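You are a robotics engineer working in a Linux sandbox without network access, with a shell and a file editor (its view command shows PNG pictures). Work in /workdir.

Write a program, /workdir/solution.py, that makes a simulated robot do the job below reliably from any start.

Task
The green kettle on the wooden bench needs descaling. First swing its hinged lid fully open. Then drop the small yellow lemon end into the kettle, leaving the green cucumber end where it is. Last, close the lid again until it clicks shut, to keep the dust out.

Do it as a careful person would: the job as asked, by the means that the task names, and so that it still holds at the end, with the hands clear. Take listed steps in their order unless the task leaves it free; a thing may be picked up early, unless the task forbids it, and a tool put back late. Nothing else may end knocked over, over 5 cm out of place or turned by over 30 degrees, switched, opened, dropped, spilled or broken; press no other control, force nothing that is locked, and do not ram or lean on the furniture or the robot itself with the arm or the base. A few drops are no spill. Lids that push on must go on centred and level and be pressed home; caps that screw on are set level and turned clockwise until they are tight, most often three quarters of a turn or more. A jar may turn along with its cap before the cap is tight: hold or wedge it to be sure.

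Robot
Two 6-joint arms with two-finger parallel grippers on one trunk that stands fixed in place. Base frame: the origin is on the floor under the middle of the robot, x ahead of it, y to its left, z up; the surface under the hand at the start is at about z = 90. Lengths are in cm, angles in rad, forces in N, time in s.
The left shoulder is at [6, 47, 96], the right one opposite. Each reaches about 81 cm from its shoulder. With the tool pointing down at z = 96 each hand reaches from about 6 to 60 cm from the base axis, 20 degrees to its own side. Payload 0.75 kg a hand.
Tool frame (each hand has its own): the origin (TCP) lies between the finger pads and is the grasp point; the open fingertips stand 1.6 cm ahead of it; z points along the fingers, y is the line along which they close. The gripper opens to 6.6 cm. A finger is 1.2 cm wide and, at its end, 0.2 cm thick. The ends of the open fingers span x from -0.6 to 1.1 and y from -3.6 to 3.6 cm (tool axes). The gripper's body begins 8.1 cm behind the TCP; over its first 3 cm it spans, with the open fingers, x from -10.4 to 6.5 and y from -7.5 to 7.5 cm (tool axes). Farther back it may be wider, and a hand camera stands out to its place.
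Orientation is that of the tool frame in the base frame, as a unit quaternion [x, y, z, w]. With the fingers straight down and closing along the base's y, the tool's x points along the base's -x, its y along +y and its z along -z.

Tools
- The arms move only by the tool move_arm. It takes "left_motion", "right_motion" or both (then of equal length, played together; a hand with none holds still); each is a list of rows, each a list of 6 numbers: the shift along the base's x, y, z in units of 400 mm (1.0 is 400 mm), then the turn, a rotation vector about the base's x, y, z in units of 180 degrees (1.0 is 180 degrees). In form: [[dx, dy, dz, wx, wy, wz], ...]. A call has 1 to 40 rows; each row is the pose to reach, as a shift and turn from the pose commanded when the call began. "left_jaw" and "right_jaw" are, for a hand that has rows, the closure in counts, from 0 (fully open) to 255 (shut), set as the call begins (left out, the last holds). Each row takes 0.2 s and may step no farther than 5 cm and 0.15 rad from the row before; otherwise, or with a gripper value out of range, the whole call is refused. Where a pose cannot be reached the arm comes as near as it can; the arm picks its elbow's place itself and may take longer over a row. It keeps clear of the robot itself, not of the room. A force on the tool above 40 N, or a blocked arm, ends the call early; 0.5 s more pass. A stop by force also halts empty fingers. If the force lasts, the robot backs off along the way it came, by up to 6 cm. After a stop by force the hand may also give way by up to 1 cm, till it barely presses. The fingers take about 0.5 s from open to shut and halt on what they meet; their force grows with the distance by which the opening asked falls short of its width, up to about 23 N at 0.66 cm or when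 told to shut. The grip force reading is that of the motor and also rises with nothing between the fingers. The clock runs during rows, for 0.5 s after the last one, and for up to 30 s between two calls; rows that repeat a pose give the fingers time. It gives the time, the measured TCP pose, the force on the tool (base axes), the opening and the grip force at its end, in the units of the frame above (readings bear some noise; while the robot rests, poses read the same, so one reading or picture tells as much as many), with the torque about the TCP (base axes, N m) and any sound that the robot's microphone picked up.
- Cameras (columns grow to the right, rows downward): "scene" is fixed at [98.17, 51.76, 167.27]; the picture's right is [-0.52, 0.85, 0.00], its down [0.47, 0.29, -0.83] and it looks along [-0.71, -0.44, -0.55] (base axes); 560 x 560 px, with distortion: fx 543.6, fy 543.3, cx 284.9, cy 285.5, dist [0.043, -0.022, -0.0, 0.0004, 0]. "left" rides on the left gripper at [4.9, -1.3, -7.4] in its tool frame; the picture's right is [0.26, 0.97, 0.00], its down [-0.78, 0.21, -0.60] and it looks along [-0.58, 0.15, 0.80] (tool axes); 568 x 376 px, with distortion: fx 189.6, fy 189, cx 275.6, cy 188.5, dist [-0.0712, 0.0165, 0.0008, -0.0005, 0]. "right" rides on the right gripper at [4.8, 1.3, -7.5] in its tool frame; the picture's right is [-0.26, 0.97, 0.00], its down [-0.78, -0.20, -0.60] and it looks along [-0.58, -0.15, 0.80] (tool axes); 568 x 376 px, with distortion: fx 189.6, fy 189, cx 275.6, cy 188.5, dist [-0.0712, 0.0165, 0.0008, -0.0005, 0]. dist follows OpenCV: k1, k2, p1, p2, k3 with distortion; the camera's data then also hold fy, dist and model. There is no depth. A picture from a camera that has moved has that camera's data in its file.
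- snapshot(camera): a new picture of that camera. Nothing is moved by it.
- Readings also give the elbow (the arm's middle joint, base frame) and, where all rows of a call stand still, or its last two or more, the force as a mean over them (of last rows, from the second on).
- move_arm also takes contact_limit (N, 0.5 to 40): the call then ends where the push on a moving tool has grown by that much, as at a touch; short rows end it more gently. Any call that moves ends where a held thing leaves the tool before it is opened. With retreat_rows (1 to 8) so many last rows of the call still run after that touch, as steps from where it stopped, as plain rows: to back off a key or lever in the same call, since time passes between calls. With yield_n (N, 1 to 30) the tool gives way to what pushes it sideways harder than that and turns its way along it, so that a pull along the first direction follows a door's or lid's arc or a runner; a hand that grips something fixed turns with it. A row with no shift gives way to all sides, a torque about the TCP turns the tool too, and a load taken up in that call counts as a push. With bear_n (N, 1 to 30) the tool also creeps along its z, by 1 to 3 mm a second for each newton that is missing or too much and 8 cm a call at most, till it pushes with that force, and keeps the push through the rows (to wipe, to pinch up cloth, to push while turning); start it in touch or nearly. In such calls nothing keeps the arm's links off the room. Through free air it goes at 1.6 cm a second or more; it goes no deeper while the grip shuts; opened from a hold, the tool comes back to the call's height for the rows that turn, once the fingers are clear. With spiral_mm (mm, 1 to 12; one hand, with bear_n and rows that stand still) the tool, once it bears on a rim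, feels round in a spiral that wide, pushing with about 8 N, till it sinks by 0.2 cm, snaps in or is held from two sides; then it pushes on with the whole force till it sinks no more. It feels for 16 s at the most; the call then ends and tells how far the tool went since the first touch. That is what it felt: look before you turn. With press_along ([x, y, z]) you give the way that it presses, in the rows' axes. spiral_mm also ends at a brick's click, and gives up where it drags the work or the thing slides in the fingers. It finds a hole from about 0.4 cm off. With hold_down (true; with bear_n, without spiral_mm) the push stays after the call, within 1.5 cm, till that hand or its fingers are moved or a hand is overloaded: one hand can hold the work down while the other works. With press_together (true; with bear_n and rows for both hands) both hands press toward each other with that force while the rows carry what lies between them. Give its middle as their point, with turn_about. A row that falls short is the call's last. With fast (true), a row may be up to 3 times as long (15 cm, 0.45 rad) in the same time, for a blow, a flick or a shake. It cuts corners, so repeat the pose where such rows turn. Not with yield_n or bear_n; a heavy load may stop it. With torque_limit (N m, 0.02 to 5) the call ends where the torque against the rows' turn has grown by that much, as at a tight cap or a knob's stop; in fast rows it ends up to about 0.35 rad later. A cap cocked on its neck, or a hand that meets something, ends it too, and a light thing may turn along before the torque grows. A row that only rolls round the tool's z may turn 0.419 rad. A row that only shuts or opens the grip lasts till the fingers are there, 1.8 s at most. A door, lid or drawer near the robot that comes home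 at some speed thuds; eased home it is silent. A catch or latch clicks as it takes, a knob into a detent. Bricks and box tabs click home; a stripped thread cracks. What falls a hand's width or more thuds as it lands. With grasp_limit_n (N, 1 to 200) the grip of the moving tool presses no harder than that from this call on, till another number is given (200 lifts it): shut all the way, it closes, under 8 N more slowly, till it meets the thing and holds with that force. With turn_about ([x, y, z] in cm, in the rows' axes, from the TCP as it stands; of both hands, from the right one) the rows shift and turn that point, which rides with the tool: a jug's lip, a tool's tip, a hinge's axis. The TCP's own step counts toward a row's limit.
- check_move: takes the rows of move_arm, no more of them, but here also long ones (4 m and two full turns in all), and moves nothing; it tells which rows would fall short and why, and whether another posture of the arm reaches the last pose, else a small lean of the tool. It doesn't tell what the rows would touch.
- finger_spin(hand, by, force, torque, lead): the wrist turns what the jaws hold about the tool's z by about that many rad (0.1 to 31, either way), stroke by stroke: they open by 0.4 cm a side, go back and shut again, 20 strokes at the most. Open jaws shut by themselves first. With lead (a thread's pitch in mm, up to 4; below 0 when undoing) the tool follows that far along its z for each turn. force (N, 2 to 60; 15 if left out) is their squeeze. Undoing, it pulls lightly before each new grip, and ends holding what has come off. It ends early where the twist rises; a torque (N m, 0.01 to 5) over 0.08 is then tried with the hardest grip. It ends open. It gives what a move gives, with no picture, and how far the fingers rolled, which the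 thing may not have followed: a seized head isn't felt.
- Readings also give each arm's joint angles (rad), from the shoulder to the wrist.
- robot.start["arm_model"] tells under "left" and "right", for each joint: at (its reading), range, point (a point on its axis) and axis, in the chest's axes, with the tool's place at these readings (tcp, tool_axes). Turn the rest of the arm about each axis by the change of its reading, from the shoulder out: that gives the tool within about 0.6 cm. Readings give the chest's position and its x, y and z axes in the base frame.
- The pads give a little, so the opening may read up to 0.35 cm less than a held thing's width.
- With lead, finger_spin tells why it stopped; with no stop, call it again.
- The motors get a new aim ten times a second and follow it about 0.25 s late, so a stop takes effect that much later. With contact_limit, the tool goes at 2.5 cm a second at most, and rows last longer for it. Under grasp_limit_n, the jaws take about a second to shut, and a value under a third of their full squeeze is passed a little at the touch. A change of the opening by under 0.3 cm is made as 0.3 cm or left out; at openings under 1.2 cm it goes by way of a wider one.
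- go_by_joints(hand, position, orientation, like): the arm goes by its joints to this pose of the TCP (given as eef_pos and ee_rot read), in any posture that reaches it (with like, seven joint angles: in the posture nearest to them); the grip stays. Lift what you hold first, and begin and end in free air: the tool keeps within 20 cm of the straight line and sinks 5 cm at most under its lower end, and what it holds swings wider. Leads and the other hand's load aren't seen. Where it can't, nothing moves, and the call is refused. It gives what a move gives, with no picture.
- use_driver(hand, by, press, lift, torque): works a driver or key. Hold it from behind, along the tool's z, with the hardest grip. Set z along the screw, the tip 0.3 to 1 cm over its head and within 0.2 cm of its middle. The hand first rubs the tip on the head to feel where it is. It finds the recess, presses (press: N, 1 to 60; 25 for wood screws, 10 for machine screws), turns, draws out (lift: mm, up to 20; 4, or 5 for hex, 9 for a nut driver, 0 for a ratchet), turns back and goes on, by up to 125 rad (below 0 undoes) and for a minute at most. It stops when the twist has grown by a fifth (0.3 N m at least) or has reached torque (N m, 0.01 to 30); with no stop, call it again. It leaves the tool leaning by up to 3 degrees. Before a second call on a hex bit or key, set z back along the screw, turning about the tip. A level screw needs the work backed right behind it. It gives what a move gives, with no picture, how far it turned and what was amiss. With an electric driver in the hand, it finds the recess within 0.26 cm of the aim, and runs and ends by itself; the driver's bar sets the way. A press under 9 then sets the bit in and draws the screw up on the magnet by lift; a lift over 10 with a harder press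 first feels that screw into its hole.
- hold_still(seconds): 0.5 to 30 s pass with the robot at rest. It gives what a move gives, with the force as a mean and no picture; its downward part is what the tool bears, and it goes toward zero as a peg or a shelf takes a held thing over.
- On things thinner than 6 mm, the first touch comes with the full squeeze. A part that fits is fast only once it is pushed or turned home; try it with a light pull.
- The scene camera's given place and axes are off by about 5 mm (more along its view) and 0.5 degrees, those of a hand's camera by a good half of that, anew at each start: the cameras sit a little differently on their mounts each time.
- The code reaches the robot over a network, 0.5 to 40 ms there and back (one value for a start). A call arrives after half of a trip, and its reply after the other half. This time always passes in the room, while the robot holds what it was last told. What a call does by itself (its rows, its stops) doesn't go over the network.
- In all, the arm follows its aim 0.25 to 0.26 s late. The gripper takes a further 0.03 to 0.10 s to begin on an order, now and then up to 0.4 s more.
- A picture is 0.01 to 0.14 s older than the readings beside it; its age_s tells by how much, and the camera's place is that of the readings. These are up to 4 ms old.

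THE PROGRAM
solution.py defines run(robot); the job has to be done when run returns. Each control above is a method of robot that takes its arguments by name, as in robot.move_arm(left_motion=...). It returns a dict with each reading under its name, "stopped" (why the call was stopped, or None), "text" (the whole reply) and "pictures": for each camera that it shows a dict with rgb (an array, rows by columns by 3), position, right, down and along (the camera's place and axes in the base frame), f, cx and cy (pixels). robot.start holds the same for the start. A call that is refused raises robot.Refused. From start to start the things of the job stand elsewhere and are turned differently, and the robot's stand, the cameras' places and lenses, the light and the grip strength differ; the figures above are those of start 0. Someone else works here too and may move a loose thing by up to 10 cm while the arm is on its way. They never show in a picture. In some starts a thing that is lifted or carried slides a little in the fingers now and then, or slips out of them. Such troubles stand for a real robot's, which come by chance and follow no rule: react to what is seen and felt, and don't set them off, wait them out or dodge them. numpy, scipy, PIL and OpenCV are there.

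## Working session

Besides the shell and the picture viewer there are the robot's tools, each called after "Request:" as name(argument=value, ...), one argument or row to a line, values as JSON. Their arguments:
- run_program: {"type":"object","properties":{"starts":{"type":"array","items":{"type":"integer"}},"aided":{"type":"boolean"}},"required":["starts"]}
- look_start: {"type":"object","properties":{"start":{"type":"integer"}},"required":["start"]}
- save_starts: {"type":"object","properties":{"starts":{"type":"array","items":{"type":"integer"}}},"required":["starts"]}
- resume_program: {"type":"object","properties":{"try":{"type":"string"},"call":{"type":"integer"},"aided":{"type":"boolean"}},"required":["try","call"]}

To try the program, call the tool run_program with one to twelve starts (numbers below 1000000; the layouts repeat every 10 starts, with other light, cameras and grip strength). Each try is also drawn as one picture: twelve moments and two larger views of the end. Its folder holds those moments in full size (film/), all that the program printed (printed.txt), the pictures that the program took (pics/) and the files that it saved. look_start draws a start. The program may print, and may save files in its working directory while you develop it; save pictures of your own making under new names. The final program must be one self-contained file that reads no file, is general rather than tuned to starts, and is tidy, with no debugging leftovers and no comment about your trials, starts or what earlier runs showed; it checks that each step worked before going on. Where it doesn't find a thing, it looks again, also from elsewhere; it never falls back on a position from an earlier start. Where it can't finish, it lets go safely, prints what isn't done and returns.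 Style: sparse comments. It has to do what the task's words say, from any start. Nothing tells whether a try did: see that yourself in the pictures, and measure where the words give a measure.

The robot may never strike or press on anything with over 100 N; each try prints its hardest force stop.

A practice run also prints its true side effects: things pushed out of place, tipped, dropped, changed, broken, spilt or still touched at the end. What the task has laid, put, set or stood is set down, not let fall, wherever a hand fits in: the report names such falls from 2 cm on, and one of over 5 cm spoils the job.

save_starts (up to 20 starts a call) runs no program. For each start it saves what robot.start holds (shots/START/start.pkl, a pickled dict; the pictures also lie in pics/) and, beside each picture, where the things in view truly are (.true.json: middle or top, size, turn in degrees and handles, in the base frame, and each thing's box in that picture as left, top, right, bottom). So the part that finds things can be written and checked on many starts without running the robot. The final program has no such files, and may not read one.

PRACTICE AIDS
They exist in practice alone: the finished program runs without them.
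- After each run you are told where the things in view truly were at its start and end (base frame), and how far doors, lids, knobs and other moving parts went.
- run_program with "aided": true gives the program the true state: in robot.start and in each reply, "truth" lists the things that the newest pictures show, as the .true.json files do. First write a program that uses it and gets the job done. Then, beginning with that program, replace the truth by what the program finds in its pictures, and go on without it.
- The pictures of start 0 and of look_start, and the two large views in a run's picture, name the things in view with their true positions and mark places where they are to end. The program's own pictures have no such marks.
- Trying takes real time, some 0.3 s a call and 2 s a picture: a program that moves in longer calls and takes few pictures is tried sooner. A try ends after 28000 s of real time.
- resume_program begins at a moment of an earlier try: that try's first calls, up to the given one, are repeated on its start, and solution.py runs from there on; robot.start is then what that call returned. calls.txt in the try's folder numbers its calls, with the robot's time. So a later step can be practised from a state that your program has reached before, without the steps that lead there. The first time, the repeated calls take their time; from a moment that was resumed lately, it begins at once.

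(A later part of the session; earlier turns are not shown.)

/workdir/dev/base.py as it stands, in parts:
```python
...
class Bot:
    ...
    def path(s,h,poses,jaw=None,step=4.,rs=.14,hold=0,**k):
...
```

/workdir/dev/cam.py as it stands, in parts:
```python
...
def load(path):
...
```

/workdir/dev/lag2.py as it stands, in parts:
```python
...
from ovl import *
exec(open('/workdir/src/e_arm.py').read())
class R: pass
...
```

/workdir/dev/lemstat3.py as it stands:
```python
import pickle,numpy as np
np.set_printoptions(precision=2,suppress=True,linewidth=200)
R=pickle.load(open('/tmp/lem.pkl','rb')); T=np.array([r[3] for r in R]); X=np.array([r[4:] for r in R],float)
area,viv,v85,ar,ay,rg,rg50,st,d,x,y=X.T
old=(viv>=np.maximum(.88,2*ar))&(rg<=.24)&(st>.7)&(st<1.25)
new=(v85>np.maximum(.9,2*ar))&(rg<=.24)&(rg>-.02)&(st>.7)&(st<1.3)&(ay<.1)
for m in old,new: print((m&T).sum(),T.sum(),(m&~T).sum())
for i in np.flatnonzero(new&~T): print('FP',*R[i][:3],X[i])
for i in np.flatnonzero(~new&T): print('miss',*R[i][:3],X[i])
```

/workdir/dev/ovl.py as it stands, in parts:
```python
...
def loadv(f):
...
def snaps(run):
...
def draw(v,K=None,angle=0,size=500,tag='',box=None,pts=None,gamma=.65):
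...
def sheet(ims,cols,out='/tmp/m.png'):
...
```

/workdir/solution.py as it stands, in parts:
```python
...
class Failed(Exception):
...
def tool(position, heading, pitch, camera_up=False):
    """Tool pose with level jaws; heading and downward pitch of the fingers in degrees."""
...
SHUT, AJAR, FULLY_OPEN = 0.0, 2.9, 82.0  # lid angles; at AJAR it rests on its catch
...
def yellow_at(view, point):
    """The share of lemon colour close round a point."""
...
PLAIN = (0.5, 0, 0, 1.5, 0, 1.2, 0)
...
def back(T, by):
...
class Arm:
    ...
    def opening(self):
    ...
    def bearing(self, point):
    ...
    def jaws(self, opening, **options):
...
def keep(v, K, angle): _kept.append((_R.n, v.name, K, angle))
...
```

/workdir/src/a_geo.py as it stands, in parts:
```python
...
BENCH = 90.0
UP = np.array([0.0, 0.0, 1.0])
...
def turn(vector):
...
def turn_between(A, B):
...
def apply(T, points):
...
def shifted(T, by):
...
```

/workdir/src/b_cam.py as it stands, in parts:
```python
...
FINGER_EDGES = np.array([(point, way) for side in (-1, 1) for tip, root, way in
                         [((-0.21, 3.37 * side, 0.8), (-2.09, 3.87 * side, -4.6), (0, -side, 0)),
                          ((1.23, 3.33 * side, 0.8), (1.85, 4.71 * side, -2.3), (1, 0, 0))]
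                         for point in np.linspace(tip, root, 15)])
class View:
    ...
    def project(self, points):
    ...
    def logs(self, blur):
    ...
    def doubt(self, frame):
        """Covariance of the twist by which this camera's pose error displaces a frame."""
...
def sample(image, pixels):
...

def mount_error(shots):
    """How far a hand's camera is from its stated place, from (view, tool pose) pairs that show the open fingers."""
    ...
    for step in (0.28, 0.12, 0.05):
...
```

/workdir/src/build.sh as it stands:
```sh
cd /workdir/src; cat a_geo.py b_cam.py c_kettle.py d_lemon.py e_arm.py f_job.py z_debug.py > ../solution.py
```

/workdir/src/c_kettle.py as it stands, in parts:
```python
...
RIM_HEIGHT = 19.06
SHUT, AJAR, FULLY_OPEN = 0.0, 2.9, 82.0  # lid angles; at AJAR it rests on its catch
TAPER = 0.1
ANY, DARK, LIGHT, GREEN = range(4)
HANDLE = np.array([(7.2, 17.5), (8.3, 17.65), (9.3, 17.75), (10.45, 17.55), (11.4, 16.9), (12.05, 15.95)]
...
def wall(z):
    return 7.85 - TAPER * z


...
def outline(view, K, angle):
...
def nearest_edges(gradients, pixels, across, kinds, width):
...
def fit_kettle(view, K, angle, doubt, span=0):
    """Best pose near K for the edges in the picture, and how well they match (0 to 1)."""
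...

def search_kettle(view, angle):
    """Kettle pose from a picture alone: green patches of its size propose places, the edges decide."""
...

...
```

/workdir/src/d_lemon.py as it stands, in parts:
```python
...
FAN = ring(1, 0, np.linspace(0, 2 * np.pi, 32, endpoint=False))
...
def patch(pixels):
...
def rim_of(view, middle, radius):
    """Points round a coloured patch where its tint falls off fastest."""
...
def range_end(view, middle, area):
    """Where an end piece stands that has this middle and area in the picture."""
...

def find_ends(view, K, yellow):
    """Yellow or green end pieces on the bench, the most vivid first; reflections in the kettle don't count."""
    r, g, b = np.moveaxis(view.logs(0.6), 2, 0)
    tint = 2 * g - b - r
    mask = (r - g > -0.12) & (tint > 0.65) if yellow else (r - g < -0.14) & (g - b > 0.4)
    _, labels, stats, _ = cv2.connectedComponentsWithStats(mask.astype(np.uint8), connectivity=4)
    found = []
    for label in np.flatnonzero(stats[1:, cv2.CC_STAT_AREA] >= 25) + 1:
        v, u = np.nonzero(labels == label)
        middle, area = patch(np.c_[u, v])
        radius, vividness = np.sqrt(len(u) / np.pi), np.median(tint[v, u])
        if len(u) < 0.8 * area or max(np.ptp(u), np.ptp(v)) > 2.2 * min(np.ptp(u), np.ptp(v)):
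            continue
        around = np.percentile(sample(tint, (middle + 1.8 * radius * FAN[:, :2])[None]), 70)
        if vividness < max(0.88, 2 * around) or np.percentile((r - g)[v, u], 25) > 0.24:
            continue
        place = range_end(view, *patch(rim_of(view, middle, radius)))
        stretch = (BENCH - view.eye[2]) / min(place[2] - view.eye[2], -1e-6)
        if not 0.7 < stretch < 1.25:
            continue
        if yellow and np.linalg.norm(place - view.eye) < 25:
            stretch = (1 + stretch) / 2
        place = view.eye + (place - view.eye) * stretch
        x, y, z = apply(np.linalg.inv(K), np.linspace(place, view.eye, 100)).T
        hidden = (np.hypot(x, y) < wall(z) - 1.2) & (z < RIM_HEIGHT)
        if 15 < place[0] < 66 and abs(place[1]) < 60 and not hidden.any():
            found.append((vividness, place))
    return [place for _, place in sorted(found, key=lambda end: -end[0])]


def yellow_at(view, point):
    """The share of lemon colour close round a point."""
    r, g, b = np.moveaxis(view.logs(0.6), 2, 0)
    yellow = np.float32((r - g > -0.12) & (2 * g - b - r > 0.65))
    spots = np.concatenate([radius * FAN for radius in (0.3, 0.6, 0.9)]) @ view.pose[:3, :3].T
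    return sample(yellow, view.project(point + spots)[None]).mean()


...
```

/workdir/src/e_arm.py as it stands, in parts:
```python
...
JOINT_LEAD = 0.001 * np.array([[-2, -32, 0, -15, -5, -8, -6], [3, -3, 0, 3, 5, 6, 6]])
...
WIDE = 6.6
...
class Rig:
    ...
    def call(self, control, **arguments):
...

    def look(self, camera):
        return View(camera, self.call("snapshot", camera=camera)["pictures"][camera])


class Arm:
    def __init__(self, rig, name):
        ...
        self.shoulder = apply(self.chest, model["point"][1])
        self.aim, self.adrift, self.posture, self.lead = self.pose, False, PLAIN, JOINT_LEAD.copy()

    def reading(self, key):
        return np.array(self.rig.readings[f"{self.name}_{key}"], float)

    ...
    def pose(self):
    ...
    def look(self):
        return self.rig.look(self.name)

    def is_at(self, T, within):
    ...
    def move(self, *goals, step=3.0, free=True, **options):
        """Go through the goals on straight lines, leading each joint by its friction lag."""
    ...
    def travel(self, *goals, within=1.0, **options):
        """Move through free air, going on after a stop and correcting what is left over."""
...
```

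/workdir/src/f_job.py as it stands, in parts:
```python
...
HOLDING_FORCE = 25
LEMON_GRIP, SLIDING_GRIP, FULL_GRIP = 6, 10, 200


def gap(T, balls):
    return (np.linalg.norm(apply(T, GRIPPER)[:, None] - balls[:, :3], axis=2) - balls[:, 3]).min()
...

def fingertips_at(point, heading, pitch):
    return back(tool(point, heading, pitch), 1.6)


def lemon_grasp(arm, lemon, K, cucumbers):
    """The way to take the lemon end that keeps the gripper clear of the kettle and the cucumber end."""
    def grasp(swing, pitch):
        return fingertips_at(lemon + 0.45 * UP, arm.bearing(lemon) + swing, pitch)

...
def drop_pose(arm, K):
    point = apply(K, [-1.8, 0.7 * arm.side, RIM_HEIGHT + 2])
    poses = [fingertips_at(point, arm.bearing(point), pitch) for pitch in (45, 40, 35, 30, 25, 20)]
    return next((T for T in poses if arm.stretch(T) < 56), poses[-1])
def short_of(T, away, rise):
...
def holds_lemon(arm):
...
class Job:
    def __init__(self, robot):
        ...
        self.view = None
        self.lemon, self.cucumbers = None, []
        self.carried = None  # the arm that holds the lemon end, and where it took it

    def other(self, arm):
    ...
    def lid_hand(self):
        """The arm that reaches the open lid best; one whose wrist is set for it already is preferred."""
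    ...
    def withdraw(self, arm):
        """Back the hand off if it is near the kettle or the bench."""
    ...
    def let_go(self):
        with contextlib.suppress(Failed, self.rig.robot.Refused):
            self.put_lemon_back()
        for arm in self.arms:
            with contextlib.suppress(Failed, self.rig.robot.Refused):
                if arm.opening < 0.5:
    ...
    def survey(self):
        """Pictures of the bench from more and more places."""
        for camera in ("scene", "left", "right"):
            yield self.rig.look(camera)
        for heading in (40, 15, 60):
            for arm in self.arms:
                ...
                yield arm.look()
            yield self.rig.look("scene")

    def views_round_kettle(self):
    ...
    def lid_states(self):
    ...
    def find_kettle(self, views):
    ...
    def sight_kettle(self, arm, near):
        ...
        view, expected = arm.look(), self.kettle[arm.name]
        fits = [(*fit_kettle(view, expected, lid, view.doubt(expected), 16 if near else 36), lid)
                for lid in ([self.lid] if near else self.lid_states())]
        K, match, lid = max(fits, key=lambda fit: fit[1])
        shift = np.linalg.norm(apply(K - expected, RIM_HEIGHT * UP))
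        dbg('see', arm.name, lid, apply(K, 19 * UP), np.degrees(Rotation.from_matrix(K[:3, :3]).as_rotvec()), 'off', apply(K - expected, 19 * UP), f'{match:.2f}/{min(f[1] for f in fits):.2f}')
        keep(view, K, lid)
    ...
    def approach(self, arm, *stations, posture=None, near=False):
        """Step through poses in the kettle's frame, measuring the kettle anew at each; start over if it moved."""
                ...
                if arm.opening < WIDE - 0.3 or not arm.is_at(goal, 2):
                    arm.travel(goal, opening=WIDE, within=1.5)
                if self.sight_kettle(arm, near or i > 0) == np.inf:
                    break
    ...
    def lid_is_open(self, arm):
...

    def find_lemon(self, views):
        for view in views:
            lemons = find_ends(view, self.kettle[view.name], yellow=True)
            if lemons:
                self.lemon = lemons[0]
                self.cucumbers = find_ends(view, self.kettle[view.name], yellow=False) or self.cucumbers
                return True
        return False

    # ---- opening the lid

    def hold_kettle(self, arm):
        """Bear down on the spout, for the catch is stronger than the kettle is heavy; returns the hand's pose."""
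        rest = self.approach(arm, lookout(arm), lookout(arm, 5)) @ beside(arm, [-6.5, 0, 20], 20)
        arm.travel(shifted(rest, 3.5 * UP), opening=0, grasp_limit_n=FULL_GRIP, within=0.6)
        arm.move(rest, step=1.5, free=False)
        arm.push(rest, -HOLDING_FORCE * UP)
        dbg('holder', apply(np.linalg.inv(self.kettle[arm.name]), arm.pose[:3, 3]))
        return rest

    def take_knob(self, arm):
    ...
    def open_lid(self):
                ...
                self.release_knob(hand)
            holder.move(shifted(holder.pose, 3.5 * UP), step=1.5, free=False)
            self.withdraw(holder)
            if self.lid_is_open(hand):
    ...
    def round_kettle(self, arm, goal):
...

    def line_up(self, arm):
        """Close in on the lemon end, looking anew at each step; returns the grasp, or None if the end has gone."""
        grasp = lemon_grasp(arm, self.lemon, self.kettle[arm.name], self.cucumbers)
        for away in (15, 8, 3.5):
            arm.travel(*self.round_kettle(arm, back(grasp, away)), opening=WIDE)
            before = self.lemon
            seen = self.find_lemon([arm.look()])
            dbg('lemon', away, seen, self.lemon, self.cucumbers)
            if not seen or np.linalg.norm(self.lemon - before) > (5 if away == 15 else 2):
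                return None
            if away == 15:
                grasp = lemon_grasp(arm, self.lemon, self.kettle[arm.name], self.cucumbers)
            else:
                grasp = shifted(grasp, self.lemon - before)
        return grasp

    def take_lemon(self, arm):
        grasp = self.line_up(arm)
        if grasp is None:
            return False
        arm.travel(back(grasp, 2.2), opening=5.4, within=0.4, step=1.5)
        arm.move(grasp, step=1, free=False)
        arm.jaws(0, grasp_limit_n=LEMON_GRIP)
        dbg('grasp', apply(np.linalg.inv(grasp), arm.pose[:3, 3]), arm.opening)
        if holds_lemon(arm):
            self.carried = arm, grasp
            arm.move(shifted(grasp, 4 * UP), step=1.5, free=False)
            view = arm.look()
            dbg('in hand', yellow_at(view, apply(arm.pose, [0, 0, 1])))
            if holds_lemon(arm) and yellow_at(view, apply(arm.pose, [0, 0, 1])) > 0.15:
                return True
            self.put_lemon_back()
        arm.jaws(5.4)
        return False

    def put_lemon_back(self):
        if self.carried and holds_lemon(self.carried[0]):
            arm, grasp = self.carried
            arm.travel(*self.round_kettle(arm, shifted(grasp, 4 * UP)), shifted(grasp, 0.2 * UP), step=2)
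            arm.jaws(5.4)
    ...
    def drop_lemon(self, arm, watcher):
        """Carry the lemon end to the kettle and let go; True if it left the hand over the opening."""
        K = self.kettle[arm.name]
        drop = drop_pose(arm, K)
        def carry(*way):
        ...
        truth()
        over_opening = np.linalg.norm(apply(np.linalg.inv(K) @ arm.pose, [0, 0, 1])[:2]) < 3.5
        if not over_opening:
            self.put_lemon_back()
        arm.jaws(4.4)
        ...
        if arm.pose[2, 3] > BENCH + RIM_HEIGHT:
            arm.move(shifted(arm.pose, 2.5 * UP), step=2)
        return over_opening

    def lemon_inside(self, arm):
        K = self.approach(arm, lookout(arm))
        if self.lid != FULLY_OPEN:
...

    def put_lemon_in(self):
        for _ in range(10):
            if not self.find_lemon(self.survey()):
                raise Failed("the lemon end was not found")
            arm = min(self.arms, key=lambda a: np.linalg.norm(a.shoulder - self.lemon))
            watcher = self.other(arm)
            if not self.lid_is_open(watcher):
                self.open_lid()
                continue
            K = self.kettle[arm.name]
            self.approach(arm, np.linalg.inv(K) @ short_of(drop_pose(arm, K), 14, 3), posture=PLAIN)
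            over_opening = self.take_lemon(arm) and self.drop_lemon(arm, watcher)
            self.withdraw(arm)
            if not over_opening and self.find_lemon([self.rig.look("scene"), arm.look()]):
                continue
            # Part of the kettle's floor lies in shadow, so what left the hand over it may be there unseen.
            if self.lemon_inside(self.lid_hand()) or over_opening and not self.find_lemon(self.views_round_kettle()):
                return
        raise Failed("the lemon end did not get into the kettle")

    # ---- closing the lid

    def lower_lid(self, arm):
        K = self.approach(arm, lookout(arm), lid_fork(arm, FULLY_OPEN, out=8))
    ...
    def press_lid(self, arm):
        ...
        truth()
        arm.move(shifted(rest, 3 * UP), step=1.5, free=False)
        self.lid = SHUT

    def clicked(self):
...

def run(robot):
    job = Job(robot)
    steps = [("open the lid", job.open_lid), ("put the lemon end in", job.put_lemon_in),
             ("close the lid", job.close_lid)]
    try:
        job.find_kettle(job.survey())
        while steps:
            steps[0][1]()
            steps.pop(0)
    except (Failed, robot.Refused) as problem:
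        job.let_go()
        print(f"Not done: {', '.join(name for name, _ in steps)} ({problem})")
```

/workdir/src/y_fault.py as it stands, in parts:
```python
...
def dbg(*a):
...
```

```bash
cd /workdir; python3 - <<'EOF'
import re
s=open('src/b_cam.py').read()
s=s.replace("[((-0.21, 3.37 * side, 0.8), (-2.09, 3.87 * side, -4.6), (0, -side, 0)),","[((-0.31, 3.34 * side, 0.8), (-2.21, 3.85 * side, -4.6), (0, -side, 0)),")
s=s.replace("((1.23, 3.33 * side, 0.8), (1.85, 4.71 * side, -2.3), (1, 0, 0))]","((1.06, 3.84 * side, 0.8), (1.71, 5.11 * side, -2.3), (1, 0, 0))]")
open('src/b_cam.py','w').write(s)
EOF
cat > dev/fing10.py <<'EOF'
import sys,time; sys.path.insert(0,'/workdir/dev')
from ovl import *
FV=pickle.load(open('/tmp/fv.pkl','rb')); B=pickle.load(open('/tmp/fing_d2.pkl','rb'))
G=0.08*np.array(list(itertools.product(range(-10,11),repeat=3)))
def support(view,T,floor,gain,o):
    shade=np.log(np.maximum(cv2.GaussianBlur(view.rgb[...,0].astype(np.float32),(0,0),.7),floor))
    points, off = FINGER_EDGES[:, 0] - G[:, None], o * FINGER_EDGES[:, 1]
    outside, inside = (sample(shade, view.project(apply(T, side))) for side in (points + off, points - off))
    return np.tanh(gain*(outside-inside)).mean(1)
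for floor,gain,o in [(1,1.5,.07),(60,1.5,.07),(80,1.5,.07),(100,1.5,.07),(80,3,.07),(80,1.5,.05)]:
    t=time.time(); Sx=[[support(v,T,floor,gain,o) for v,T in views] for _,views,_ in FV]
    print(floor,gain,o,f'{(time.time()-t)/sum(map(len,Sx)):.2f}s')
    for prior in (.03,.1):
      for name,sel in (('L start',lambda s:s[:1] if len(s)>1 else None),('L all',lambda s:s if len(s)>1 else None),('R',lambda s:s if len(s)==1 else None)):
        E=np.array([G[(np.mean(sel(s),0)-prior*(G**2).sum(1)).argmax()]-B[f[0],f[1][0][0].name][:3] for s,f in zip(Sx,FV) if sel(s)]); print('  ',prior,name,E.mean(0),E.std(0),np.abs(E).max(0))
EOF
python3 dev/fing10.py
```

```text
1 1.5 0.07 0.07s
   0.03 L start [-0.06  0.01  0.22] [0.09 0.08 0.29] [0.38 0.28 1.08]
   0.03 L all [-0.14  0.13  0.47] [0.12 0.13 0.36] [0.31 0.3  0.98]
   0.03 R [-0.02 -0.02  0.1 ] [0.05 0.06 0.17] [0.22 0.25 0.72]
   0.1 L start [-0.03  0.01  0.15] [0.06 0.06 0.19] [0.26 0.28 0.91]
   0.1 L all [-0.11  0.1   0.38] [0.12 0.13 0.34] [0.29 0.29 0.89]
   0.1 R [-0.   -0.01  0.05] [0.02 0.03 0.09] [0.04 0.08 0.23]
60 1.5 0.07 0.06s
   0.03 L start [-0.01  0.   -0.  ] [0.03 0.03 0.08] [0.06 0.06 0.17]
   0.03 L all [ 0.01  0.   -0.02] [0.05 0.06 0.16] [0.18 0.28 0.67]
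   0.03 R [ 0.01 -0.   -0.03] [0.03 0.02 0.07] [0.07 0.04 0.17]
   0.1 L start [-0.02  0.    0.01] [0.03 0.03 0.08] [0.06 0.06 0.17]
   0.1 L all [0.   0.01 0.01] [0.05 0.06 0.16] [0.18 0.28 0.67]
   0.1 R [ 0.01 -0.   -0.03] [0.03 0.02 0.07] [0.07 0.04 0.17]
80 1.5 0.07 0.07s
   0.03 L start [ 0.01 -0.   -0.1 ] [0.03 0.03 0.1 ] [0.08 0.06 0.26]
   0.03 L all [ 0.03 -0.01 -0.1 ] [0.02 0.03 0.07] [0.08 0.06 0.21]
   0.03 R [ 0.02  0.01 -0.11] [0.03 0.03 0.08] [0.07 0.06 0.22]
   0.1 L start [ 0.   -0.   -0.07] [0.04 0.03 0.1 ] [0.08 0.06 0.21]
   0.1 L all [ 0.03 -0.01 -0.1 ] [0.02 0.03 0.07] [0.08 0.06 0.21]
   0.1 R [ 0.02  0.01 -0.11] [0.03 0.03 0.08] [0.07 0.06 0.22]
100 1.5 0.07 0.07s
   0.03 L start [ 0.02 -0.01 -0.13] [0.04 0.03 0.11] [0.1  0.06 0.34]
   0.03 L all [ 0.03 -0.01 -0.14] [0.02 0.03 0.07] [0.08 0.06 0.27]
   0.03 R [ 0.02  0.01 -0.14] [0.03 0.02 0.08] [0.08 0.06 0.22]
   0.1 L start [ 0.01 -0.01 -0.12] [0.04 0.03 0.1 ] [0.1  0.06 0.25]
   0.1 L all [ 0.03 -0.01 -0.12] [0.02 0.03 0.07] [0.08 0.06 0.25]
   0.1 R [ 0.02  0.01 -0.14] [0.03 0.02 0.09] [0.1  0.06 0.33]
80 3 0.07 0.07s
   0.03 L start [ 0.01 -0.   -0.11] [0.03 0.03 0.13] [0.08 0.06 0.37]
   0.03 L all [ 0.03 -0.   -0.13] [0.02 0.03 0.09] [0.08 0.06 0.29]
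   0.03 R [ 0.03  0.01 -0.12] [0.03 0.03 0.08] [0.08 0.06 0.22]
   0.1 L start [ 0.    0.   -0.07] [0.04 0.03 0.12] [0.08 0.06 0.26]
   0.1 L all [ 0.    0.01 -0.05] [0.05 0.06 0.17] [0.18 0.28 0.67]
   0.1 R [ 0.02  0.01 -0.13] [0.03 0.02 0.09] [0.07 0.06 0.25]
80 1.5 0.05 0.07s
   0.03 L start [ 0.01 -0.01 -0.07] [0.04 0.03 0.1 ] [0.1  0.06 0.25]
   0.03 L all [ 0.03 -0.01 -0.1 ] [0.02 0.03 0.07] [0.08 0.06 0.21]
   0.03 R [ 0.02  0.01 -0.06] [0.03 0.03 0.07] [0.07 0.06 0.17]
   0.1 L start [ 0.01 -0.   -0.06] [0.04 0.03 0.1 ] [0.1  0.06 0.25]
   0.1 L all [ 0.03 -0.01 -0.09] [0.02 0.03 0.07] [0.08 0.06 0.21]
   0.1 R [ 0.02  0.01 -0.06] [0.03 0.03 0.07] [0.07 0.06 0.17]
```

```bash
cd /workdir; cat dev/lemstat.py; python3 dev/lemstat3.py; python3 dev/sum.py runs/021_start{23,30} | cut -c1-1500
```

```text
import sys; sys.path.insert(0,'/workdir/dev')
from ovl import *
exec(open('/workdir/src/d_lemon.py').read())
rows=[]
for run in sorted(glob.glob('runs/01[89]*')+glob.glob('runs/02*')):
    kept,log,F=snaps(run); lem=None
    for n,k,a,rep in log:
        for t in rep.get('truth') or []:
            if t['name']=='lemon end': lem=np.array(t['centre'])
        if k!='snapshot' or lem is None: continue
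        view=loadv(F[n]); Ks=[x for x in kept if x[0]<=n] or kept[:1]; K=Ks[-1][2]
        r, g, b = np.moveaxis(view.logs(0.6), 2, 0); tint = 2 * g - b - r
        mask = (r - g > -0.12) & (tint > 0.65)
        _, labels, stats, _ = cv2.connectedComponentsWithStats(mask.astype(np.uint8), connectivity=4)
        for label in np.flatnonzero(stats[1:, cv2.CC_STAT_AREA] >= 25) + 1:
            v, u = np.nonzero(labels == label); middle, area = patch(np.c_[u, v]); radius=np.sqrt(len(u) / np.pi)
            if len(u) < 0.8 * area or max(np.ptp(u), np.ptp(v)) > 2.2 * min(np.ptp(u), np.ptp(v)): continue
            ringpx=(middle + 1.8 * radius * FAN[:, :2])[None]
            around = np.percentile(sample(tint, ringpx), 70); aroundy=sample(mask.astype(np.float32),ringpx).mean()
            place = range_end(view, *patch(rim_of(view, middle, radius)))
            stretch = (BENCH - view.eye[2]) / min(place[2] - view.eye[2], -1e-6)
            if not 0.6 < stretch < 1.45: continue
            place = view.eye + (place - view.eye) * stretch
            x, y, z = apply(np.linalg.inv(K), np.linspace(place, view.eye, 100)).T
            if ((np.hypot(x, y) < wall(z) - 1.2) & (z < RIM_HEIGHT)).any() or not (15 < place[0] < 66 and abs(place[1]) < 60): continue
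            d=np.linalg.norm(place-view.eye); true=lem[2]<91.5 and np.linalg.norm((place-lem)[:2])<1.5+.1*d
            rows.append((run[5:],n,view.name,true,len(u),np.median(tint[v,u]),np.percentile(tint[v,u],85),around,aroundy,*np.percentile((r-g)[v,u],[25,50]),stretch,d,*place[:2]))
pickle.dump(rows,open('/tmp/lem.pkl','wb'))
494 515 7
501 515 6
FP 019_start14 5 right [67.    0.81  0.94  0.22  0.    0.2   0.21  1.25 72.07 62.93 22.63]
FP 019_start14 68 right [62.    0.82  0.95  0.27  0.    0.24  0.27  1.2  70.24 61.51 21.31]
FP 019_start9 49 right [95.    0.89  1.1   0.2   0.09  0.24  0.26  1.3  67.31 60.4  29.36]
FP 019_start9 68 scene [100.     0.88   1.08   0.14   0.     0.09   0.1    0.9  127.34  29.66 -27.37]
FP 021_start25 58 left [ 60.     0.86   1.26   0.4    0.    -0.01   0.07   1.16  81.51  54.06 -51.14]
FP 021_start25 213 scene [139.     1.22   1.76   0.05   0.     0.16   0.19   0.93 141.7   46.18  42.18]
miss 019_start14 5 right [63.    0.96  1.21  0.29  0.   -0.03 -0.    1.05 65.68 31.93 18.76]
miss 019_start14 18 right [63.    0.82  1.01  0.28  0.   -0.05 -0.03  0.88 52.12 31.52 18.36]
miss 019_start14 42 right [65.    0.98  1.18  0.28  0.   -0.02  0.01  1.07 65.22 32.08 18.71]
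miss 019_start14 44 right [66.    0.98  1.18  0.29  0.   -0.02  0.    1.04 65.19 32.07 18.67]
miss 019_start8 9 right [40.    0.95  1.23  0.32  0.    0.17  0.2   0.69 52.97 37.78 18.29]
miss 019_start8 10 right [36.    0.91  1.19  0.31  0.    0.17  0.21  0.64 52.55 37.72 17.78]
miss 020_start13 35 scene [ 91.     0.96   1.4    0.23   0.     0.19   0.21   0.69 114.02  31.32   8.6 ]
miss 020_start15 11 right [35.    0.9   1.07  0.26  0.    0.14  0.17  0.7  58.02 35.43 26.3 ]
miss 020_start15 49 right [26.    0.85  0.98  0.3   0.    0.14  0.16  0.64 58.65 35.37 26.56]
miss 020_start18 56 left [389.     1.27   1.61   0.14   0.     0.     0.02   0.66  26.76  41.14  14.93]
miss 020_start21 19 right [38.    0.82  0.95  0.28  0.    0.06  0.07  0.67 49.45 39.78 29.18]
miss 021_start23 140 scene [ 94.     1.     1.41   0.24   0.     0.15   0.17   0.67 110.62  34.87   1.48]
miss 021_start23 145 scene [ 94.     1.01   1.4    0.24   0.     0.15   0.17   0.67 110.62  34.88   1.47]
miss 021_start25 53 right [34.    0.84  1.1   0.3   0.    0.08  0.12  0.69 58.47 35.42 26.41]
021_start23 n=155 minmatch 0.44 minlead 0.01 | plan {'slip': 1.3, 'knob': 0.68}; search scene 0.0 0.70; knob [0.34 0.28 -0.24] 1.81; pull 16 4.0 1.82; ease to 2; INJECTED slip 0.69; knob [0.01 0.53 -0.15] 1.92; pull 10 4.3 1.92; ease to 6; grasp [-0.15 -0.11 0.12] 2.47; in hand 0.77; #138thud; INJECTED slip 0.3; inside 0.01 PRINTED: Not done: put the lemon end in, close the lid (the lemon end did not get into the kettle)
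021_start30 n=51 minmatch 0.49 minlead 0.04 | plan {'slip': 1.0, 'knob': 0.91}; search scene 0.0 0.60; knob [0.34 0.06 -0.29] 1.88; pull 18 3.1 1.89; ease to 2; INJECTED slip 0.92; search right 0.0 0.46; search scene 0.0 0.62 PRINTED: Not done: open the lid, put the lemon end in, close the lid (the right hand did not get to its place)
```

```bash
cd /workdir; python3 - <<'EOF'
s=open('src/b_cam.py').read()
s=s[:s.index('def mount_error')]+'''def mount_error(view, T):
    """How far a hand's camera is from its stated place, judged by the open fingers in its picture."""
    shade = np.log(np.maximum(cv2.GaussianBlur(view.rgb[..., 0].astype(np.float32), (0, 0), 0.7), 70))
    tries = 0.08 * np.array(list(itertools.product(range(-10, 11), repeat=3)))
    points, off = FINGER_EDGES[:, 0] - tries[:, None], 0.07 * FINGER_EDGES[:, 1]
    outside, inside = (sample(shade, view.project(apply(T, side))) for side in (points + off, points - off))
    return tries[(np.tanh(1.5 * (outside - inside)).mean(1) - 0.1 * (tries ** 2).sum(1)).argmax()]


'''
open('src/b_cam.py','w').write(s)

s=open('src/e_arm.py').read()
s=s.replace('''    def look(self, camera):
        return View(camera, self.call("snapshot", camera=camera)["pictures"][camera])
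''','''    def picture(self, camera):
        return self.call("snapshot", camera=camera)["pictures"][camera]

    def look(self):
        return View("scene", self.picture("scene"))
''')
s=s.replace('''PLAIN, JOINT_LEAD.copy()
''','''PLAIN, JOINT_LEAD.copy()
        self.mount_error = mount_error(View(name, rig.readings["pictures"][name]), self.pose)
        dbg('mount', self.mount_error)
''')
s=s.replace('''        return self.rig.look(self.name)
''','''        return View(self.name, self.rig.picture(self.name), self.pose[:3, :3] @ self.mount_error)
''')
open('src/e_arm.py','w').write(s)

s=open('src/f_job.py').read()
s=s.replace('''        for camera in ("scene", "left", "right"):
            yield self.rig.look(camera)
''','''        for camera in (self.rig, *self.arms):
            yield camera.look()
''').replace('self.rig.look("scene")','self.rig.look()')
open('src/f_job.py','w').write(s)
EOF
python3 - <<'EOF'
import sys; sys.path.insert(0,'/workdir/dev')
from ovl import *
ims=[]
for run,n,p in [('019_start9',68,(29.66,-27.37,90.8)),('021_start25',213,(46.18,42.18,90.8)),('021_start23',140,(34.87,1.48,90.8))]:
    kept,log,F=snaps('/workdir/runs/'+run); v=loadv(F[n]); u=v.project(p); ims.append(draw(v,box=(*u,50),size=400,tag=run,gamma=1))
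sheet(ims,3)
EOF
```

```text
(no output)
```

View /tmp/m.png

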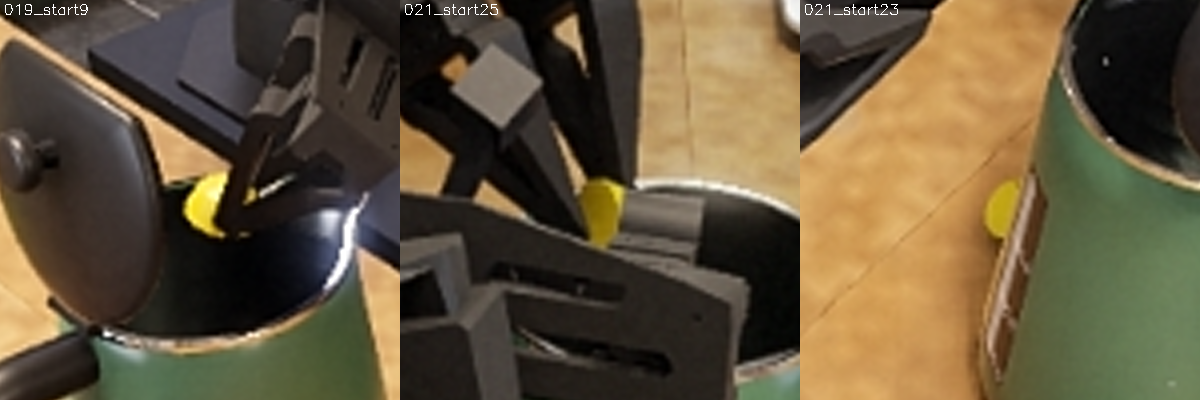

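```bash
cd /workdir; python3 - <<'EOF'
s=open('src/d_lemon.py').read()
a=s.index('def find_ends'); b=s.index('def yellow_at')
s=s[:a]+'''def find_ends(view, K, yellow):
    """Yellow or green end pieces on the bench, the most vivid first; reflections in the kettle don't count."""
    r, g, b = np.moveaxis(view.logs(0.6), 2, 0)
    tint, warmth = 2 * g - b - r, r - g
    mask = (warmth > -0.12) & (tint > 0.65) if yellow else (warmth < -0.14) & (g - b > 0.4)
    _, labels, stats, _ = cv2.connectedComponentsWithStats(mask.astype(np.uint8), connectivity=4)
    found = []
    for label in np.flatnonzero(stats[1:, cv2.CC_STAT_AREA] >= 25) + 1:
        v, u = np.nonzero(labels == label)
        middle, area = patch(np.c_[u, v])
        if len(u) < 0.8 * area or max(np.ptp(u), np.ptp(v)) > 2.2 * min(np.ptp(u), np.ptp(v)):
            continue
        radius = np.sqrt(len(u) / np.pi)
        around = (middle + 1.8 * radius * FAN[:, :2])[None]
        vividness, hue = np.percentile(tint[v, u], 85), np.percentile(warmth[v, u], 25)
        if vividness < max(0.9, 2 * np.percentile(sample(tint, around), 70)):
            continue
        orange_or_leaf = hue > min(0.24, (vividness - 0.65) / 2) or hue < -0.07
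        if yellow and (orange_or_leaf or sample(np.float32(mask), around).mean() > 0.15):
            continue
        place = range_end(view, *patch(rim_of(view, middle, radius)))
        stretch = (BENCH - view.eye[2]) / min(place[2] - view.eye[2], -1e-6)
        if not 0.62 < stretch < 1.3:
            continue
        if yellow and np.linalg.norm(place - view.eye) < 25 and stretch > 0.8:
            stretch = (1 + stretch) / 2
        place = view.eye + (place - view.eye) * stretch
        x, y, z = apply(np.linalg.inv(K), np.linspace(place, view.eye, 100)).T
        hidden = (np.hypot(x, y) < wall(z) - 1.2) & (z < RIM_HEIGHT)
        if 15 < place[0] < 62 and abs(place[1]) < 60 and not hidden.any():
            found.append((vividness, place))
    return [place for _, place in sorted(found, key=lambda end: -end[0])]


'''+s[b:]
open('src/d_lemon.py','w').write(s)

s=open('src/c_kettle.py').read()
s=s.replace('''def search_kettle(view, angle):''','''def best_turned(view, K, angle):
    """K turned about its own axis to where handle, spout and lid fit the picture best."""
    gradients = view.gradients(1.0)

    def support(T):
        _, pixels, across, kinds, _ = outline(view, T, angle)
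        return nearest_edges(gradients, pixels, across, kinds, 2)[1].mean()

    return max((K @ pose(rotation=turn(np.radians(yaw) * UP)) for yaw in range(-60, 61, 5)), key=support)


def search_kettle(view, angle):''').replace("TAPER = 0.1\n","").replace("TAPER * z","0.1 * z")
open('src/c_kettle.py','w').write(s)
EOF
cat > dev/t_yaw.py <<'EOF'
import sys,time,random; sys.path.insert(0,'/workdir/dev')
from ovl import *
random.seed(1); C=[]
for run in sorted(glob.glob('runs/020*')):
    kept,log,F=snaps(run)
    for n,name,K,lid in kept:
        C.append((run,n,F[n],K,lid))
random.shuffle(C); k=0
def rz(a): return pose(rotation=turn(np.radians(a)*UP))
for run,n,f,K,lid in C:
    v=loadv(f); d=np.linalg.norm(v.eye-apply(K,19*UP))
    if d<24: continue
    k+=1
    if k>int(sys.argv[1]): break
    out=[]
    for off in (0,random.choice([-40,-26,-14,14,26,40])):
        E=K@rz(off); fits=[(*fit_kettle(v,E,l,v.doubt(E),36),l) for l in (0,82)]
        t=time.time(); K1,m1,l1=max(fits,key=lambda f:f[1])
        T=[best_turned(v,K1,l) for l in (0,82)]
        K2,m2,l2=max([(*fit_kettle(v,t_,l,v.doubt(t_)),l) for t_,l in zip(T,(0,82))],key=lambda f:f[1])
        yaw=lambda A: np.degrees(turn_between(K,A)[2])
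        out.append(f'off {off:3d}: {yaw(K1):4.0f} {l1:2d} {m1:.2f} -> {yaw(K2):4.0f} {l2:2d} {m2:.2f}')
    print(run[9:],n,f'lid {lid:.0f} |',' | '.join(out),f'{time.time()-t:.1f}s')
EOF
time python3 dev/t_yaw.py 30
```

```text
start11 76 lid 82 | off   0:    0 82 0.69 ->   -0 82 0.69 | off  14:   15 82 0.57 ->   -4 82 0.65 0.3s
start16 81 lid 82 | off   0:    0 82 0.66 ->    0 82 0.66 | off -26:  -25  0 0.47 ->    0 82 0.66 0.3s
start20 49 lid 82 | off   0:    0 82 0.71 ->    0 82 0.71 | off -14:   -8 82 0.62 ->   -7 82 0.62 0.3s
start20 97 lid 3 | off   0:    0  0 0.61 ->    0  0 0.61 | off -40:  -39  0 0.54 ->    0  0 0.61 0.3s
start11 91 lid 3 | off   0:    0  0 0.59 ->    0  0 0.59 | off -14:  -13  0 0.54 ->    1  0 0.59 0.3s
start18 99 lid 3 | off   0:   -0  0 0.58 ->   -1  0 0.58 | off  40:   40  0 0.53 ->   -0  0 0.58 0.3s
start17 6 lid 0 | off   0:   -0  0 0.67 ->   -0  0 0.67 | off  26:   24  0 0.54 ->   -0  0 0.67 0.3s
start11 72 lid 82 | off   0:    0 82 0.71 ->    0 82 0.71 | off -26:  -26 82 0.58 ->   -0 82 0.71 0.3s
start16 45 lid 82 | off   0:   -0 82 0.73 ->   -0 82 0.73 | off  26:   24  0 0.57 ->   14 82 0.59 0.3s
start21 47 lid 82 | off   0:    0 82 0.62 ->    0 82 0.62 | off  14:   13 82 0.54 ->   -2 82 0.62 0.3s
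start11 65 lid 82 | off   0:   -0 82 0.72 ->    0 82 0.72 | off -40:  -39  0 0.55 ->   -4 82 0.64 0.3s
start13 6 lid 0 | off   0:   -0  0 0.66 ->   -0  0 0.66 | off -26:  -26  0 0.56 ->   -0  0 0.65 0.3s
start19 101 lid 3 | off   0:    0  0 0.63 ->    1  0 0.63 | off -40:  -40  0 0.55 ->    0  0 0.63 0.3s
start13 51 lid 82 | off   0:   -0 82 0.70 ->   -0 82 0.70 | off  14:    8 82 0.66 ->    5 82 0.68 0.3s
start19 102 lid 3 | off   0:    0  0 0.62 ->    0  0 0.62 | off -26:  -25  0 0.56 ->    0  0 0.62 0.3s
start18 56 lid 82 | off   0:   -0 82 0.67 ->   -0 82 0.66 | off -40:  -41  0 0.57 ->   -0 82 0.66 0.3s
start22 49 lid 82 | off   0:   -0 82 0.70 ->   -0 82 0.70 | off  40:   38 82 0.54 ->   -2 82 0.70 0.3s
start16 74 lid 82 | off   0:    0 82 0.73 ->    0 82 0.73 | off -26:  -26 82 0.61 ->   -5 82 0.67 0.3s
start13 64 lid 82 | off   0:   -0 82 0.69 ->   -0 82 0.69 | off  14:   15 82 0.57 ->   -3 82 0.70 0.3s
start20 6 lid 0 | off   0:    0  0 0.68 ->    0  0 0.68 | off  40:   38  0 0.55 ->    1  0 0.67 0.3s
start21 91 lid 3 | off   0:    0  0 0.53 ->    1  0 0.53 | off  26:   26 82 0.45 ->    1  0 0.52 0.3s
start21 64 lid 82 | off   0:    0 82 0.62 ->    0 82 0.62 | off  40:   40  0 0.48 ->   -5 82 0.61 0.3s
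start18 48 lid 82 | off   0:   -0 82 0.68 ->   -0 82 0.68 | off  14:    8 82 0.58 ->    3  0 0.60 0.3s
start13 91 lid 3 | off   0:   -0  0 0.59 ->   -0  0 0.59 | off  26:   24  0 0.52 ->   14  0 0.53 0.3s
start15 11 lid 0 | off   0:    0  0 0.64 ->    0  0 0.64 | off -26:  -26  0 0.56 ->   -0  0 0.64 0.3s
start11 79 lid 82 | off   0:    0 82 0.66 ->   -0 82 0.66 | off  40:   40  0 0.52 ->   -0 82 0.62 0.3s
start22 81 lid 82 | off   0:    0 82 0.70 ->    0 82 0.71 | off  40:   39  0 0.55 ->    5 82 0.63 0.3s
start15 6 lid 0 | off   0:    0  0 0.64 ->   -0  0 0.64 | off  26:   25  0 0.58 ->    0  0 0.64 0.3s
start17 92 lid 3 | off   0:    0  0 0.63 ->    0  0 0.63 | off  14:   11  0 0.55 ->    0  0 0.63 0.3s
start20 84 lid 82 | off   0:   -0 82 0.66 ->   -0 82 0.66 | off -26:  -24  0 0.49 ->    0 82 0.66 0.3s
real	1m32.438s
user	1m33.599s
sys	0m5.157s
```

```bash
cd /workdir; python3 - <<'EOF'
s=open('src/c_kettle.py').read()
s=s.replace('''def search_kettle(view, angle):''','''def track_kettle(view, K, angles, near):
    """Pose near K, match and lid angle that fit best; from afar, a kettle that was turned is followed too."""
    def best_of(starts, span):
        fits = [(*fit_kettle(view, T, angle, view.doubt(T), span), angle) for T, angle in zip(starts, angles)]
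        return max(fits, key=lambda fit: fit[1])

    best = best_of([K] * len(angles), 16 if near else 36)
    for _ in range(0 if near else 3):
        turned = best_of([best_turned(view, best[0], angle) for angle in angles], 8)
        if turned[1] < best[1] + 0.015:
            break
        best = turned
    return best


def search_kettle(view, angle):''')
open('src/c_kettle.py','w').write(s)

s=open('src/f_job.py').read()
s=s.replace('''        fits = [(*fit_kettle(view, expected, lid, view.doubt(expected), 16 if near else 36), lid)
                for lid in ([self.lid] if near else self.lid_states())]
        K, match, lid = max(fits, key=lambda fit: fit[1])
''','''        K, match, lid = track_kettle(view, expected, [self.lid] if near else self.lid_states(), near)
''').replace("f'{match:.2f}/{min(f[1] for f in fits):.2f}'","f'{match:.2f}/{match:.2f}'")
s=s.replace('''                    arm.travel(goal, opening=WIDE, within=1.5)
''','''                    with contextlib.suppress(Failed):
                        arm.travel(goal, opening=WIDE, within=1.5)
''')
s=s.replace('''            holder.move(shifted(holder.pose, 3.5 * UP), step=1.5, free=False)
''','''            holder.travel(shifted(holder.pose, 3.5 * UP), step=1.5)
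''')
s=s.replace('''        arm.move(shifted(rest, 3 * UP), step=1.5, free=False)
        self.lid = SHUT
''','''        arm.travel(shifted(rest, 3 * UP), step=1.5)
        self.lid = SHUT
''')
open('src/f_job.py','w').write(s)
EOF
cat > dev/t_yaw2.py <<'EOF'
src=open('/workdir/dev/t_yaw.py').read(); exec(src[:src.index('for run,n,f,K,lid in C:')])
for run,n,f,K,lid in C:
    v=loadv(f); d=np.linalg.norm(v.eye-apply(K,19*UP))
    if d<24: continue
    k+=1
    if k>int(sys.argv[1]): break
    out=[]
    for off in (0,random.choice([-40,-26,-14,14,26,40])):
        t=time.time(); K2,m2,l2=track_kettle(v,K@rz(off),(0,82),False)
        out.append(f'{off:3d}: {np.degrees(turn_between(K,K2)[2]):3.0f} {"" if (l2>40)==(lid>40) else "LID!"} {m2:.2f}')
    print(run[9:],n,'|',' | '.join(out),f'{time.time()-t:.1f}s')
EOF
time python3 dev/t_yaw2.py 30 | paste - -
```

```text
start11 76 |   0:   0  0.69 |  14:  -4  0.65 2.6s	start16 81 |   0:   0  0.66 | -26:   0  0.66 2.5s
start20 49 |   0:   0  0.71 | -14:  -8  0.62 1.8s	start20 97 |   0:   0  0.61 | -40:   0  0.61 2.5s
start11 91 |   0:   0  0.59 | -14:   0  0.59 2.7s	start18 99 |   0:  -0  0.58 |  40:  -0  0.58 2.7s
start17 6 |   0:  -0  0.67 |  26:  -0  0.67 2.5s	start11 72 |   0:   0  0.71 | -26:  -0  0.71 2.5s
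start16 45 |   0:  -0  0.73 |  26:   0  0.73 3.1s	start21 47 |   0:   0  0.62 |  14:  -4  0.63 2.5s
start11 65 |   0:  -0  0.72 | -40:  -0  0.71 3.0s	start13 6 |   0:  -0  0.66 | -26:  -0  0.66 2.6s
start19 101 |   0:   0  0.63 | -40:   0  0.63 2.7s	start13 51 |   0:  -0  0.70 |  14:   5  0.68 2.7s
start19 102 |   0:   0  0.62 | -26:   0  0.62 2.7s	start18 56 |   0:  -0  0.67 | -40:  -0  0.66 2.4s
start22 49 |   0:  -0  0.70 |  40:  -2  0.70 2.6s	start16 74 |   0:   0  0.73 | -26:  -0  0.73 3.3s
start13 64 |   0:  -0  0.69 |  14:  -3  0.70 2.6s	start20 6 |   0:   0  0.68 |  40:   1  0.67 2.5s
start21 91 |   0:   0  0.53 |  26:   1  0.53 2.6s	start21 64 |   0:   0  0.62 |  40:  -5  0.61 2.5s
start18 48 |   0:  -0  0.68 |  14:   0  0.68 3.2s	start13 91 |   0:  -0  0.59 |  26:  -0  0.59 3.2s
start15 11 |   0:   0  0.64 | -26:  -0  0.64 2.6s	start11 79 |   0:   0  0.66 |  40:   0  0.66 2.5s
start22 81 |   0:   0  0.70 |  40:   2  0.69 2.7s	start15 6 |   0:   0  0.64 |  26:   0  0.64 2.5s
start17 92 |   0:   0  0.63 |  14:   0  0.63 2.5s	start20 84 |   0:  -0  0.66 | -26:   0  0.66 2.4s
real	2m17.099s
user	2m17.136s
sys	0m6.297s
```

```bash
cd /workdir; python3 - <<'EOF'
s=open('src/f_job.py').read()
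def rep(a,b):
    global s
    assert s.count(a)==1,(s.count(a),a)
    s=s.replace(a,b)
rep('''LEMON_GRIP, SLIDING_GRIP, FULL_GRIP = 6, 10, 200
''','''LEMON_GRIP, SLIDING_GRIP, FULL_GRIP = 6, 10, 200
PAD = np.array([0.45, 0, 1.2])  # the middle of the fingertips' pads
NUDGES = [(0, 0), (0.5, -0.2), (-0.5, -0.2), (0, -0.4)]  # forward and up, after grasps that missed
''')
rep('''def fingertips_at(point, heading, pitch):
    return back(tool(point, heading, pitch), 1.6)
''','''def pads_at(point, heading, pitch):
    return tool(point, heading, pitch) @ pose(-PAD)
''')
rep('''fingertips_at(lemon + 0.45 * UP, arm.bearing(lemon) + swing, pitch)''','''pads_at(lemon + 0.68 * UP, arm.bearing(lemon) + swing, pitch)''')
rep('''poses = [fingertips_at(point,''','''poses = [pads_at(point,''')
rep('''        self.lemon, self.cucumbers = None, []
        self.carried = None  # the arm that holds the lemon end, and where it took it
''','''        self.lemon, self.cucumbers, self.lookalikes = None, [], []
        self.misses = 0
        self.carried = None  # the arm that holds the lemon end, and where it took it
        self.dropped_in = False
''')
a=s.index('    def find_lemon(self, views):'); b=s.index('    # ---- opening the lid')
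s=s[:a]+'''    def find_lemon(self, views):
        for view in views:
            for place in find_ends(view, self.kettle[view.name], yellow=True):
                if sum(np.linalg.norm(place - other) < 2.5 for other in self.lookalikes) < 2:
                    self.lemon = place
                    return True
        return False

    def sight_lemon(self, arm, within):
        view, K = arm.look(), self.kettle[arm.name]
        self.cucumbers = find_ends(view, K, yellow=False) or self.cucumbers
        shifts = [place - self.lemon for place in find_ends(view, K, yellow=True)]
        dbg('lemon', within, bool(shifts), self.lemon, shifts, self.cucumbers)
        shift = min(shifts, key=np.linalg.norm, default=None)
        if shift is None or np.linalg.norm(shift) > within:
            return None
        self.lemon = self.lemon + shift
        return shift

'''+s[b:]
a=s.index('    def line_up(self, arm):'); b=s.index('    def put_lemon_back(self):')
s=s[:a]+'''    def line_up(self, arm):
        """Close in on the lemon end, looking anew at each step; returns the grasp, or None if the end isn't there."""
        K = self.kettle[arm.name]
        arm.travel(*self.round_kettle(arm, back(lemon_grasp(arm, self.lemon, K, self.cucumbers), 15)), opening=WIDE)
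        if self.sight_lemon(arm, within=5) is None:
            self.lookalikes.append(self.lemon)
            return None
        grasp = lemon_grasp(arm, self.lemon, K, self.cucumbers)
        for away in (8, 3.5):
            arm.travel(*self.round_kettle(arm, back(grasp, away)))
            shift = self.sight_lemon(arm, within=2)
            if shift is None:
                return None
            grasp = shifted(grasp, shift)
        forward, up = NUDGES[self.misses % len(NUDGES)]
        return short_of(grasp, -forward, up)

    def take_lemon(self, arm):
        grasp = self.line_up(arm)
        if grasp is None:
            return False
        arm.travel(back(grasp, 2.2), opening=5.4, within=0.4, step=1.5)
        arm.move(grasp, step=1, free=False)
        arm.jaws(0, grasp_limit_n=LEMON_GRIP)
        dbg('grasp', apply(np.linalg.inv(grasp), arm.pose[:3, 3]), arm.opening)
        keep(arm.look(), self.kettle[arm.name], FULLY_OPEN)
        if holds_lemon(arm):
            self.carried = arm, grasp
            arm.move(shifted(grasp, 4 * UP), step=1.5, free=False)
            view = arm.look()
            dbg('in hand', yellow_at(view, apply(arm.pose, PAD)))
            if holds_lemon(arm) and yellow_at(view, apply(arm.pose, PAD)) > 0.15:
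                return True
            self.put_lemon_back()
        self.misses += 1
        arm.jaws(5.4)
        return False

'''+s[b:]
rep('''apply(np.linalg.inv(K) @ arm.pose, [0, 0, 1])[:2]) < 3.5''','''apply(np.linalg.inv(K) @ arm.pose, PAD)[:2]) < 3.5''')
rep('''        """Carry the lemon end to the kettle and let go; True if it left the hand over the opening."""
''','''        """Carry the lemon end to the kettle and let go of it over the opening, or else put it back."""
''')
rep('''            self.put_lemon_back()
            return False
        carry(shifted(drop, 1.5 * UP))''','''            self.put_lemon_back()
            return
        carry(shifted(drop, 1.5 * UP))''')
rep('''        over_opening = np.linalg.norm(''','''        self.dropped_in = np.linalg.norm(''')
rep('''        if not over_opening:
            self.put_lemon_back()''','''        if not self.dropped_in:
            self.put_lemon_back()''')
rep('''            arm.move(shifted(arm.pose, 2.5 * UP), step=2)
        return over_opening
''','''            arm.move(shifted(arm.pose, 2.5 * UP), step=2)
''')
a=s.index('    def put_lemon_in(self):'); b=s.index('    # ---- closing the lid')
s=s[:a]+'''    def put_lemon_in(self):
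        for _ in range(10):
            # Part of the kettle's floor lies in shadow, so what left the hand over it may be there unseen.
            if self.dropped_in and (self.lemon_inside() or not self.find_lemon(self.views_round_kettle())):
                return
            if not self.dropped_in and not self.find_lemon(self.survey()):
                if self.lemon_inside():
                    return
                raise Failed("the lemon end was not found")
            self.dropped_in = False
            arm = min(self.arms, key=lambda a: np.linalg.norm(a.shoulder - self.lemon))
            watcher = self.other(arm)
            if not self.lid_is_open(watcher):
                self.open_lid()
                continue
            K = self.kettle[arm.name]
            self.approach(arm, np.linalg.inv(K) @ short_of(drop_pose(arm, K), 14, 3), posture=PLAIN)
            if self.take_lemon(arm):
                self.drop_lemon(arm, watcher)
            self.withdraw(arm)
        raise Failed("the lemon end did not get into the kettle")

'''+s[b:]
rep('''    def lemon_inside(self, arm):
''','''    def lemon_inside(self):
        arm = self.lid_hand()
''')
a=s.index('def run(robot):')
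s=s[:a]+'''def run(robot):
    job = Job(robot)
    steps = [("open the lid", job.open_lid), ("put the lemon end in", job.put_lemon_in),
             ("close the lid", job.close_lid)]
    for _ in range(2):
        try:
            job.find_kettle(job.survey())
            while steps:
                steps[0][1]()
                steps.pop(0)
            return
        except (Failed, robot.Refused) as problem:
            reason = str(problem)
            dbg('FAILED', reason)
            job.let_go()
    print(f"Not done: {', '.join(name for name, _ in steps)} ({reason})")
'''
open('src/f_job.py','w').write(s)
EOF
sh src/build.sh; python3 -c "import ast;ast.parse(open('solution.py').read())"; python3 -m pyflakes solution.py 2>&1 | head
```

```text
python3.13: No module named pyflakes
```

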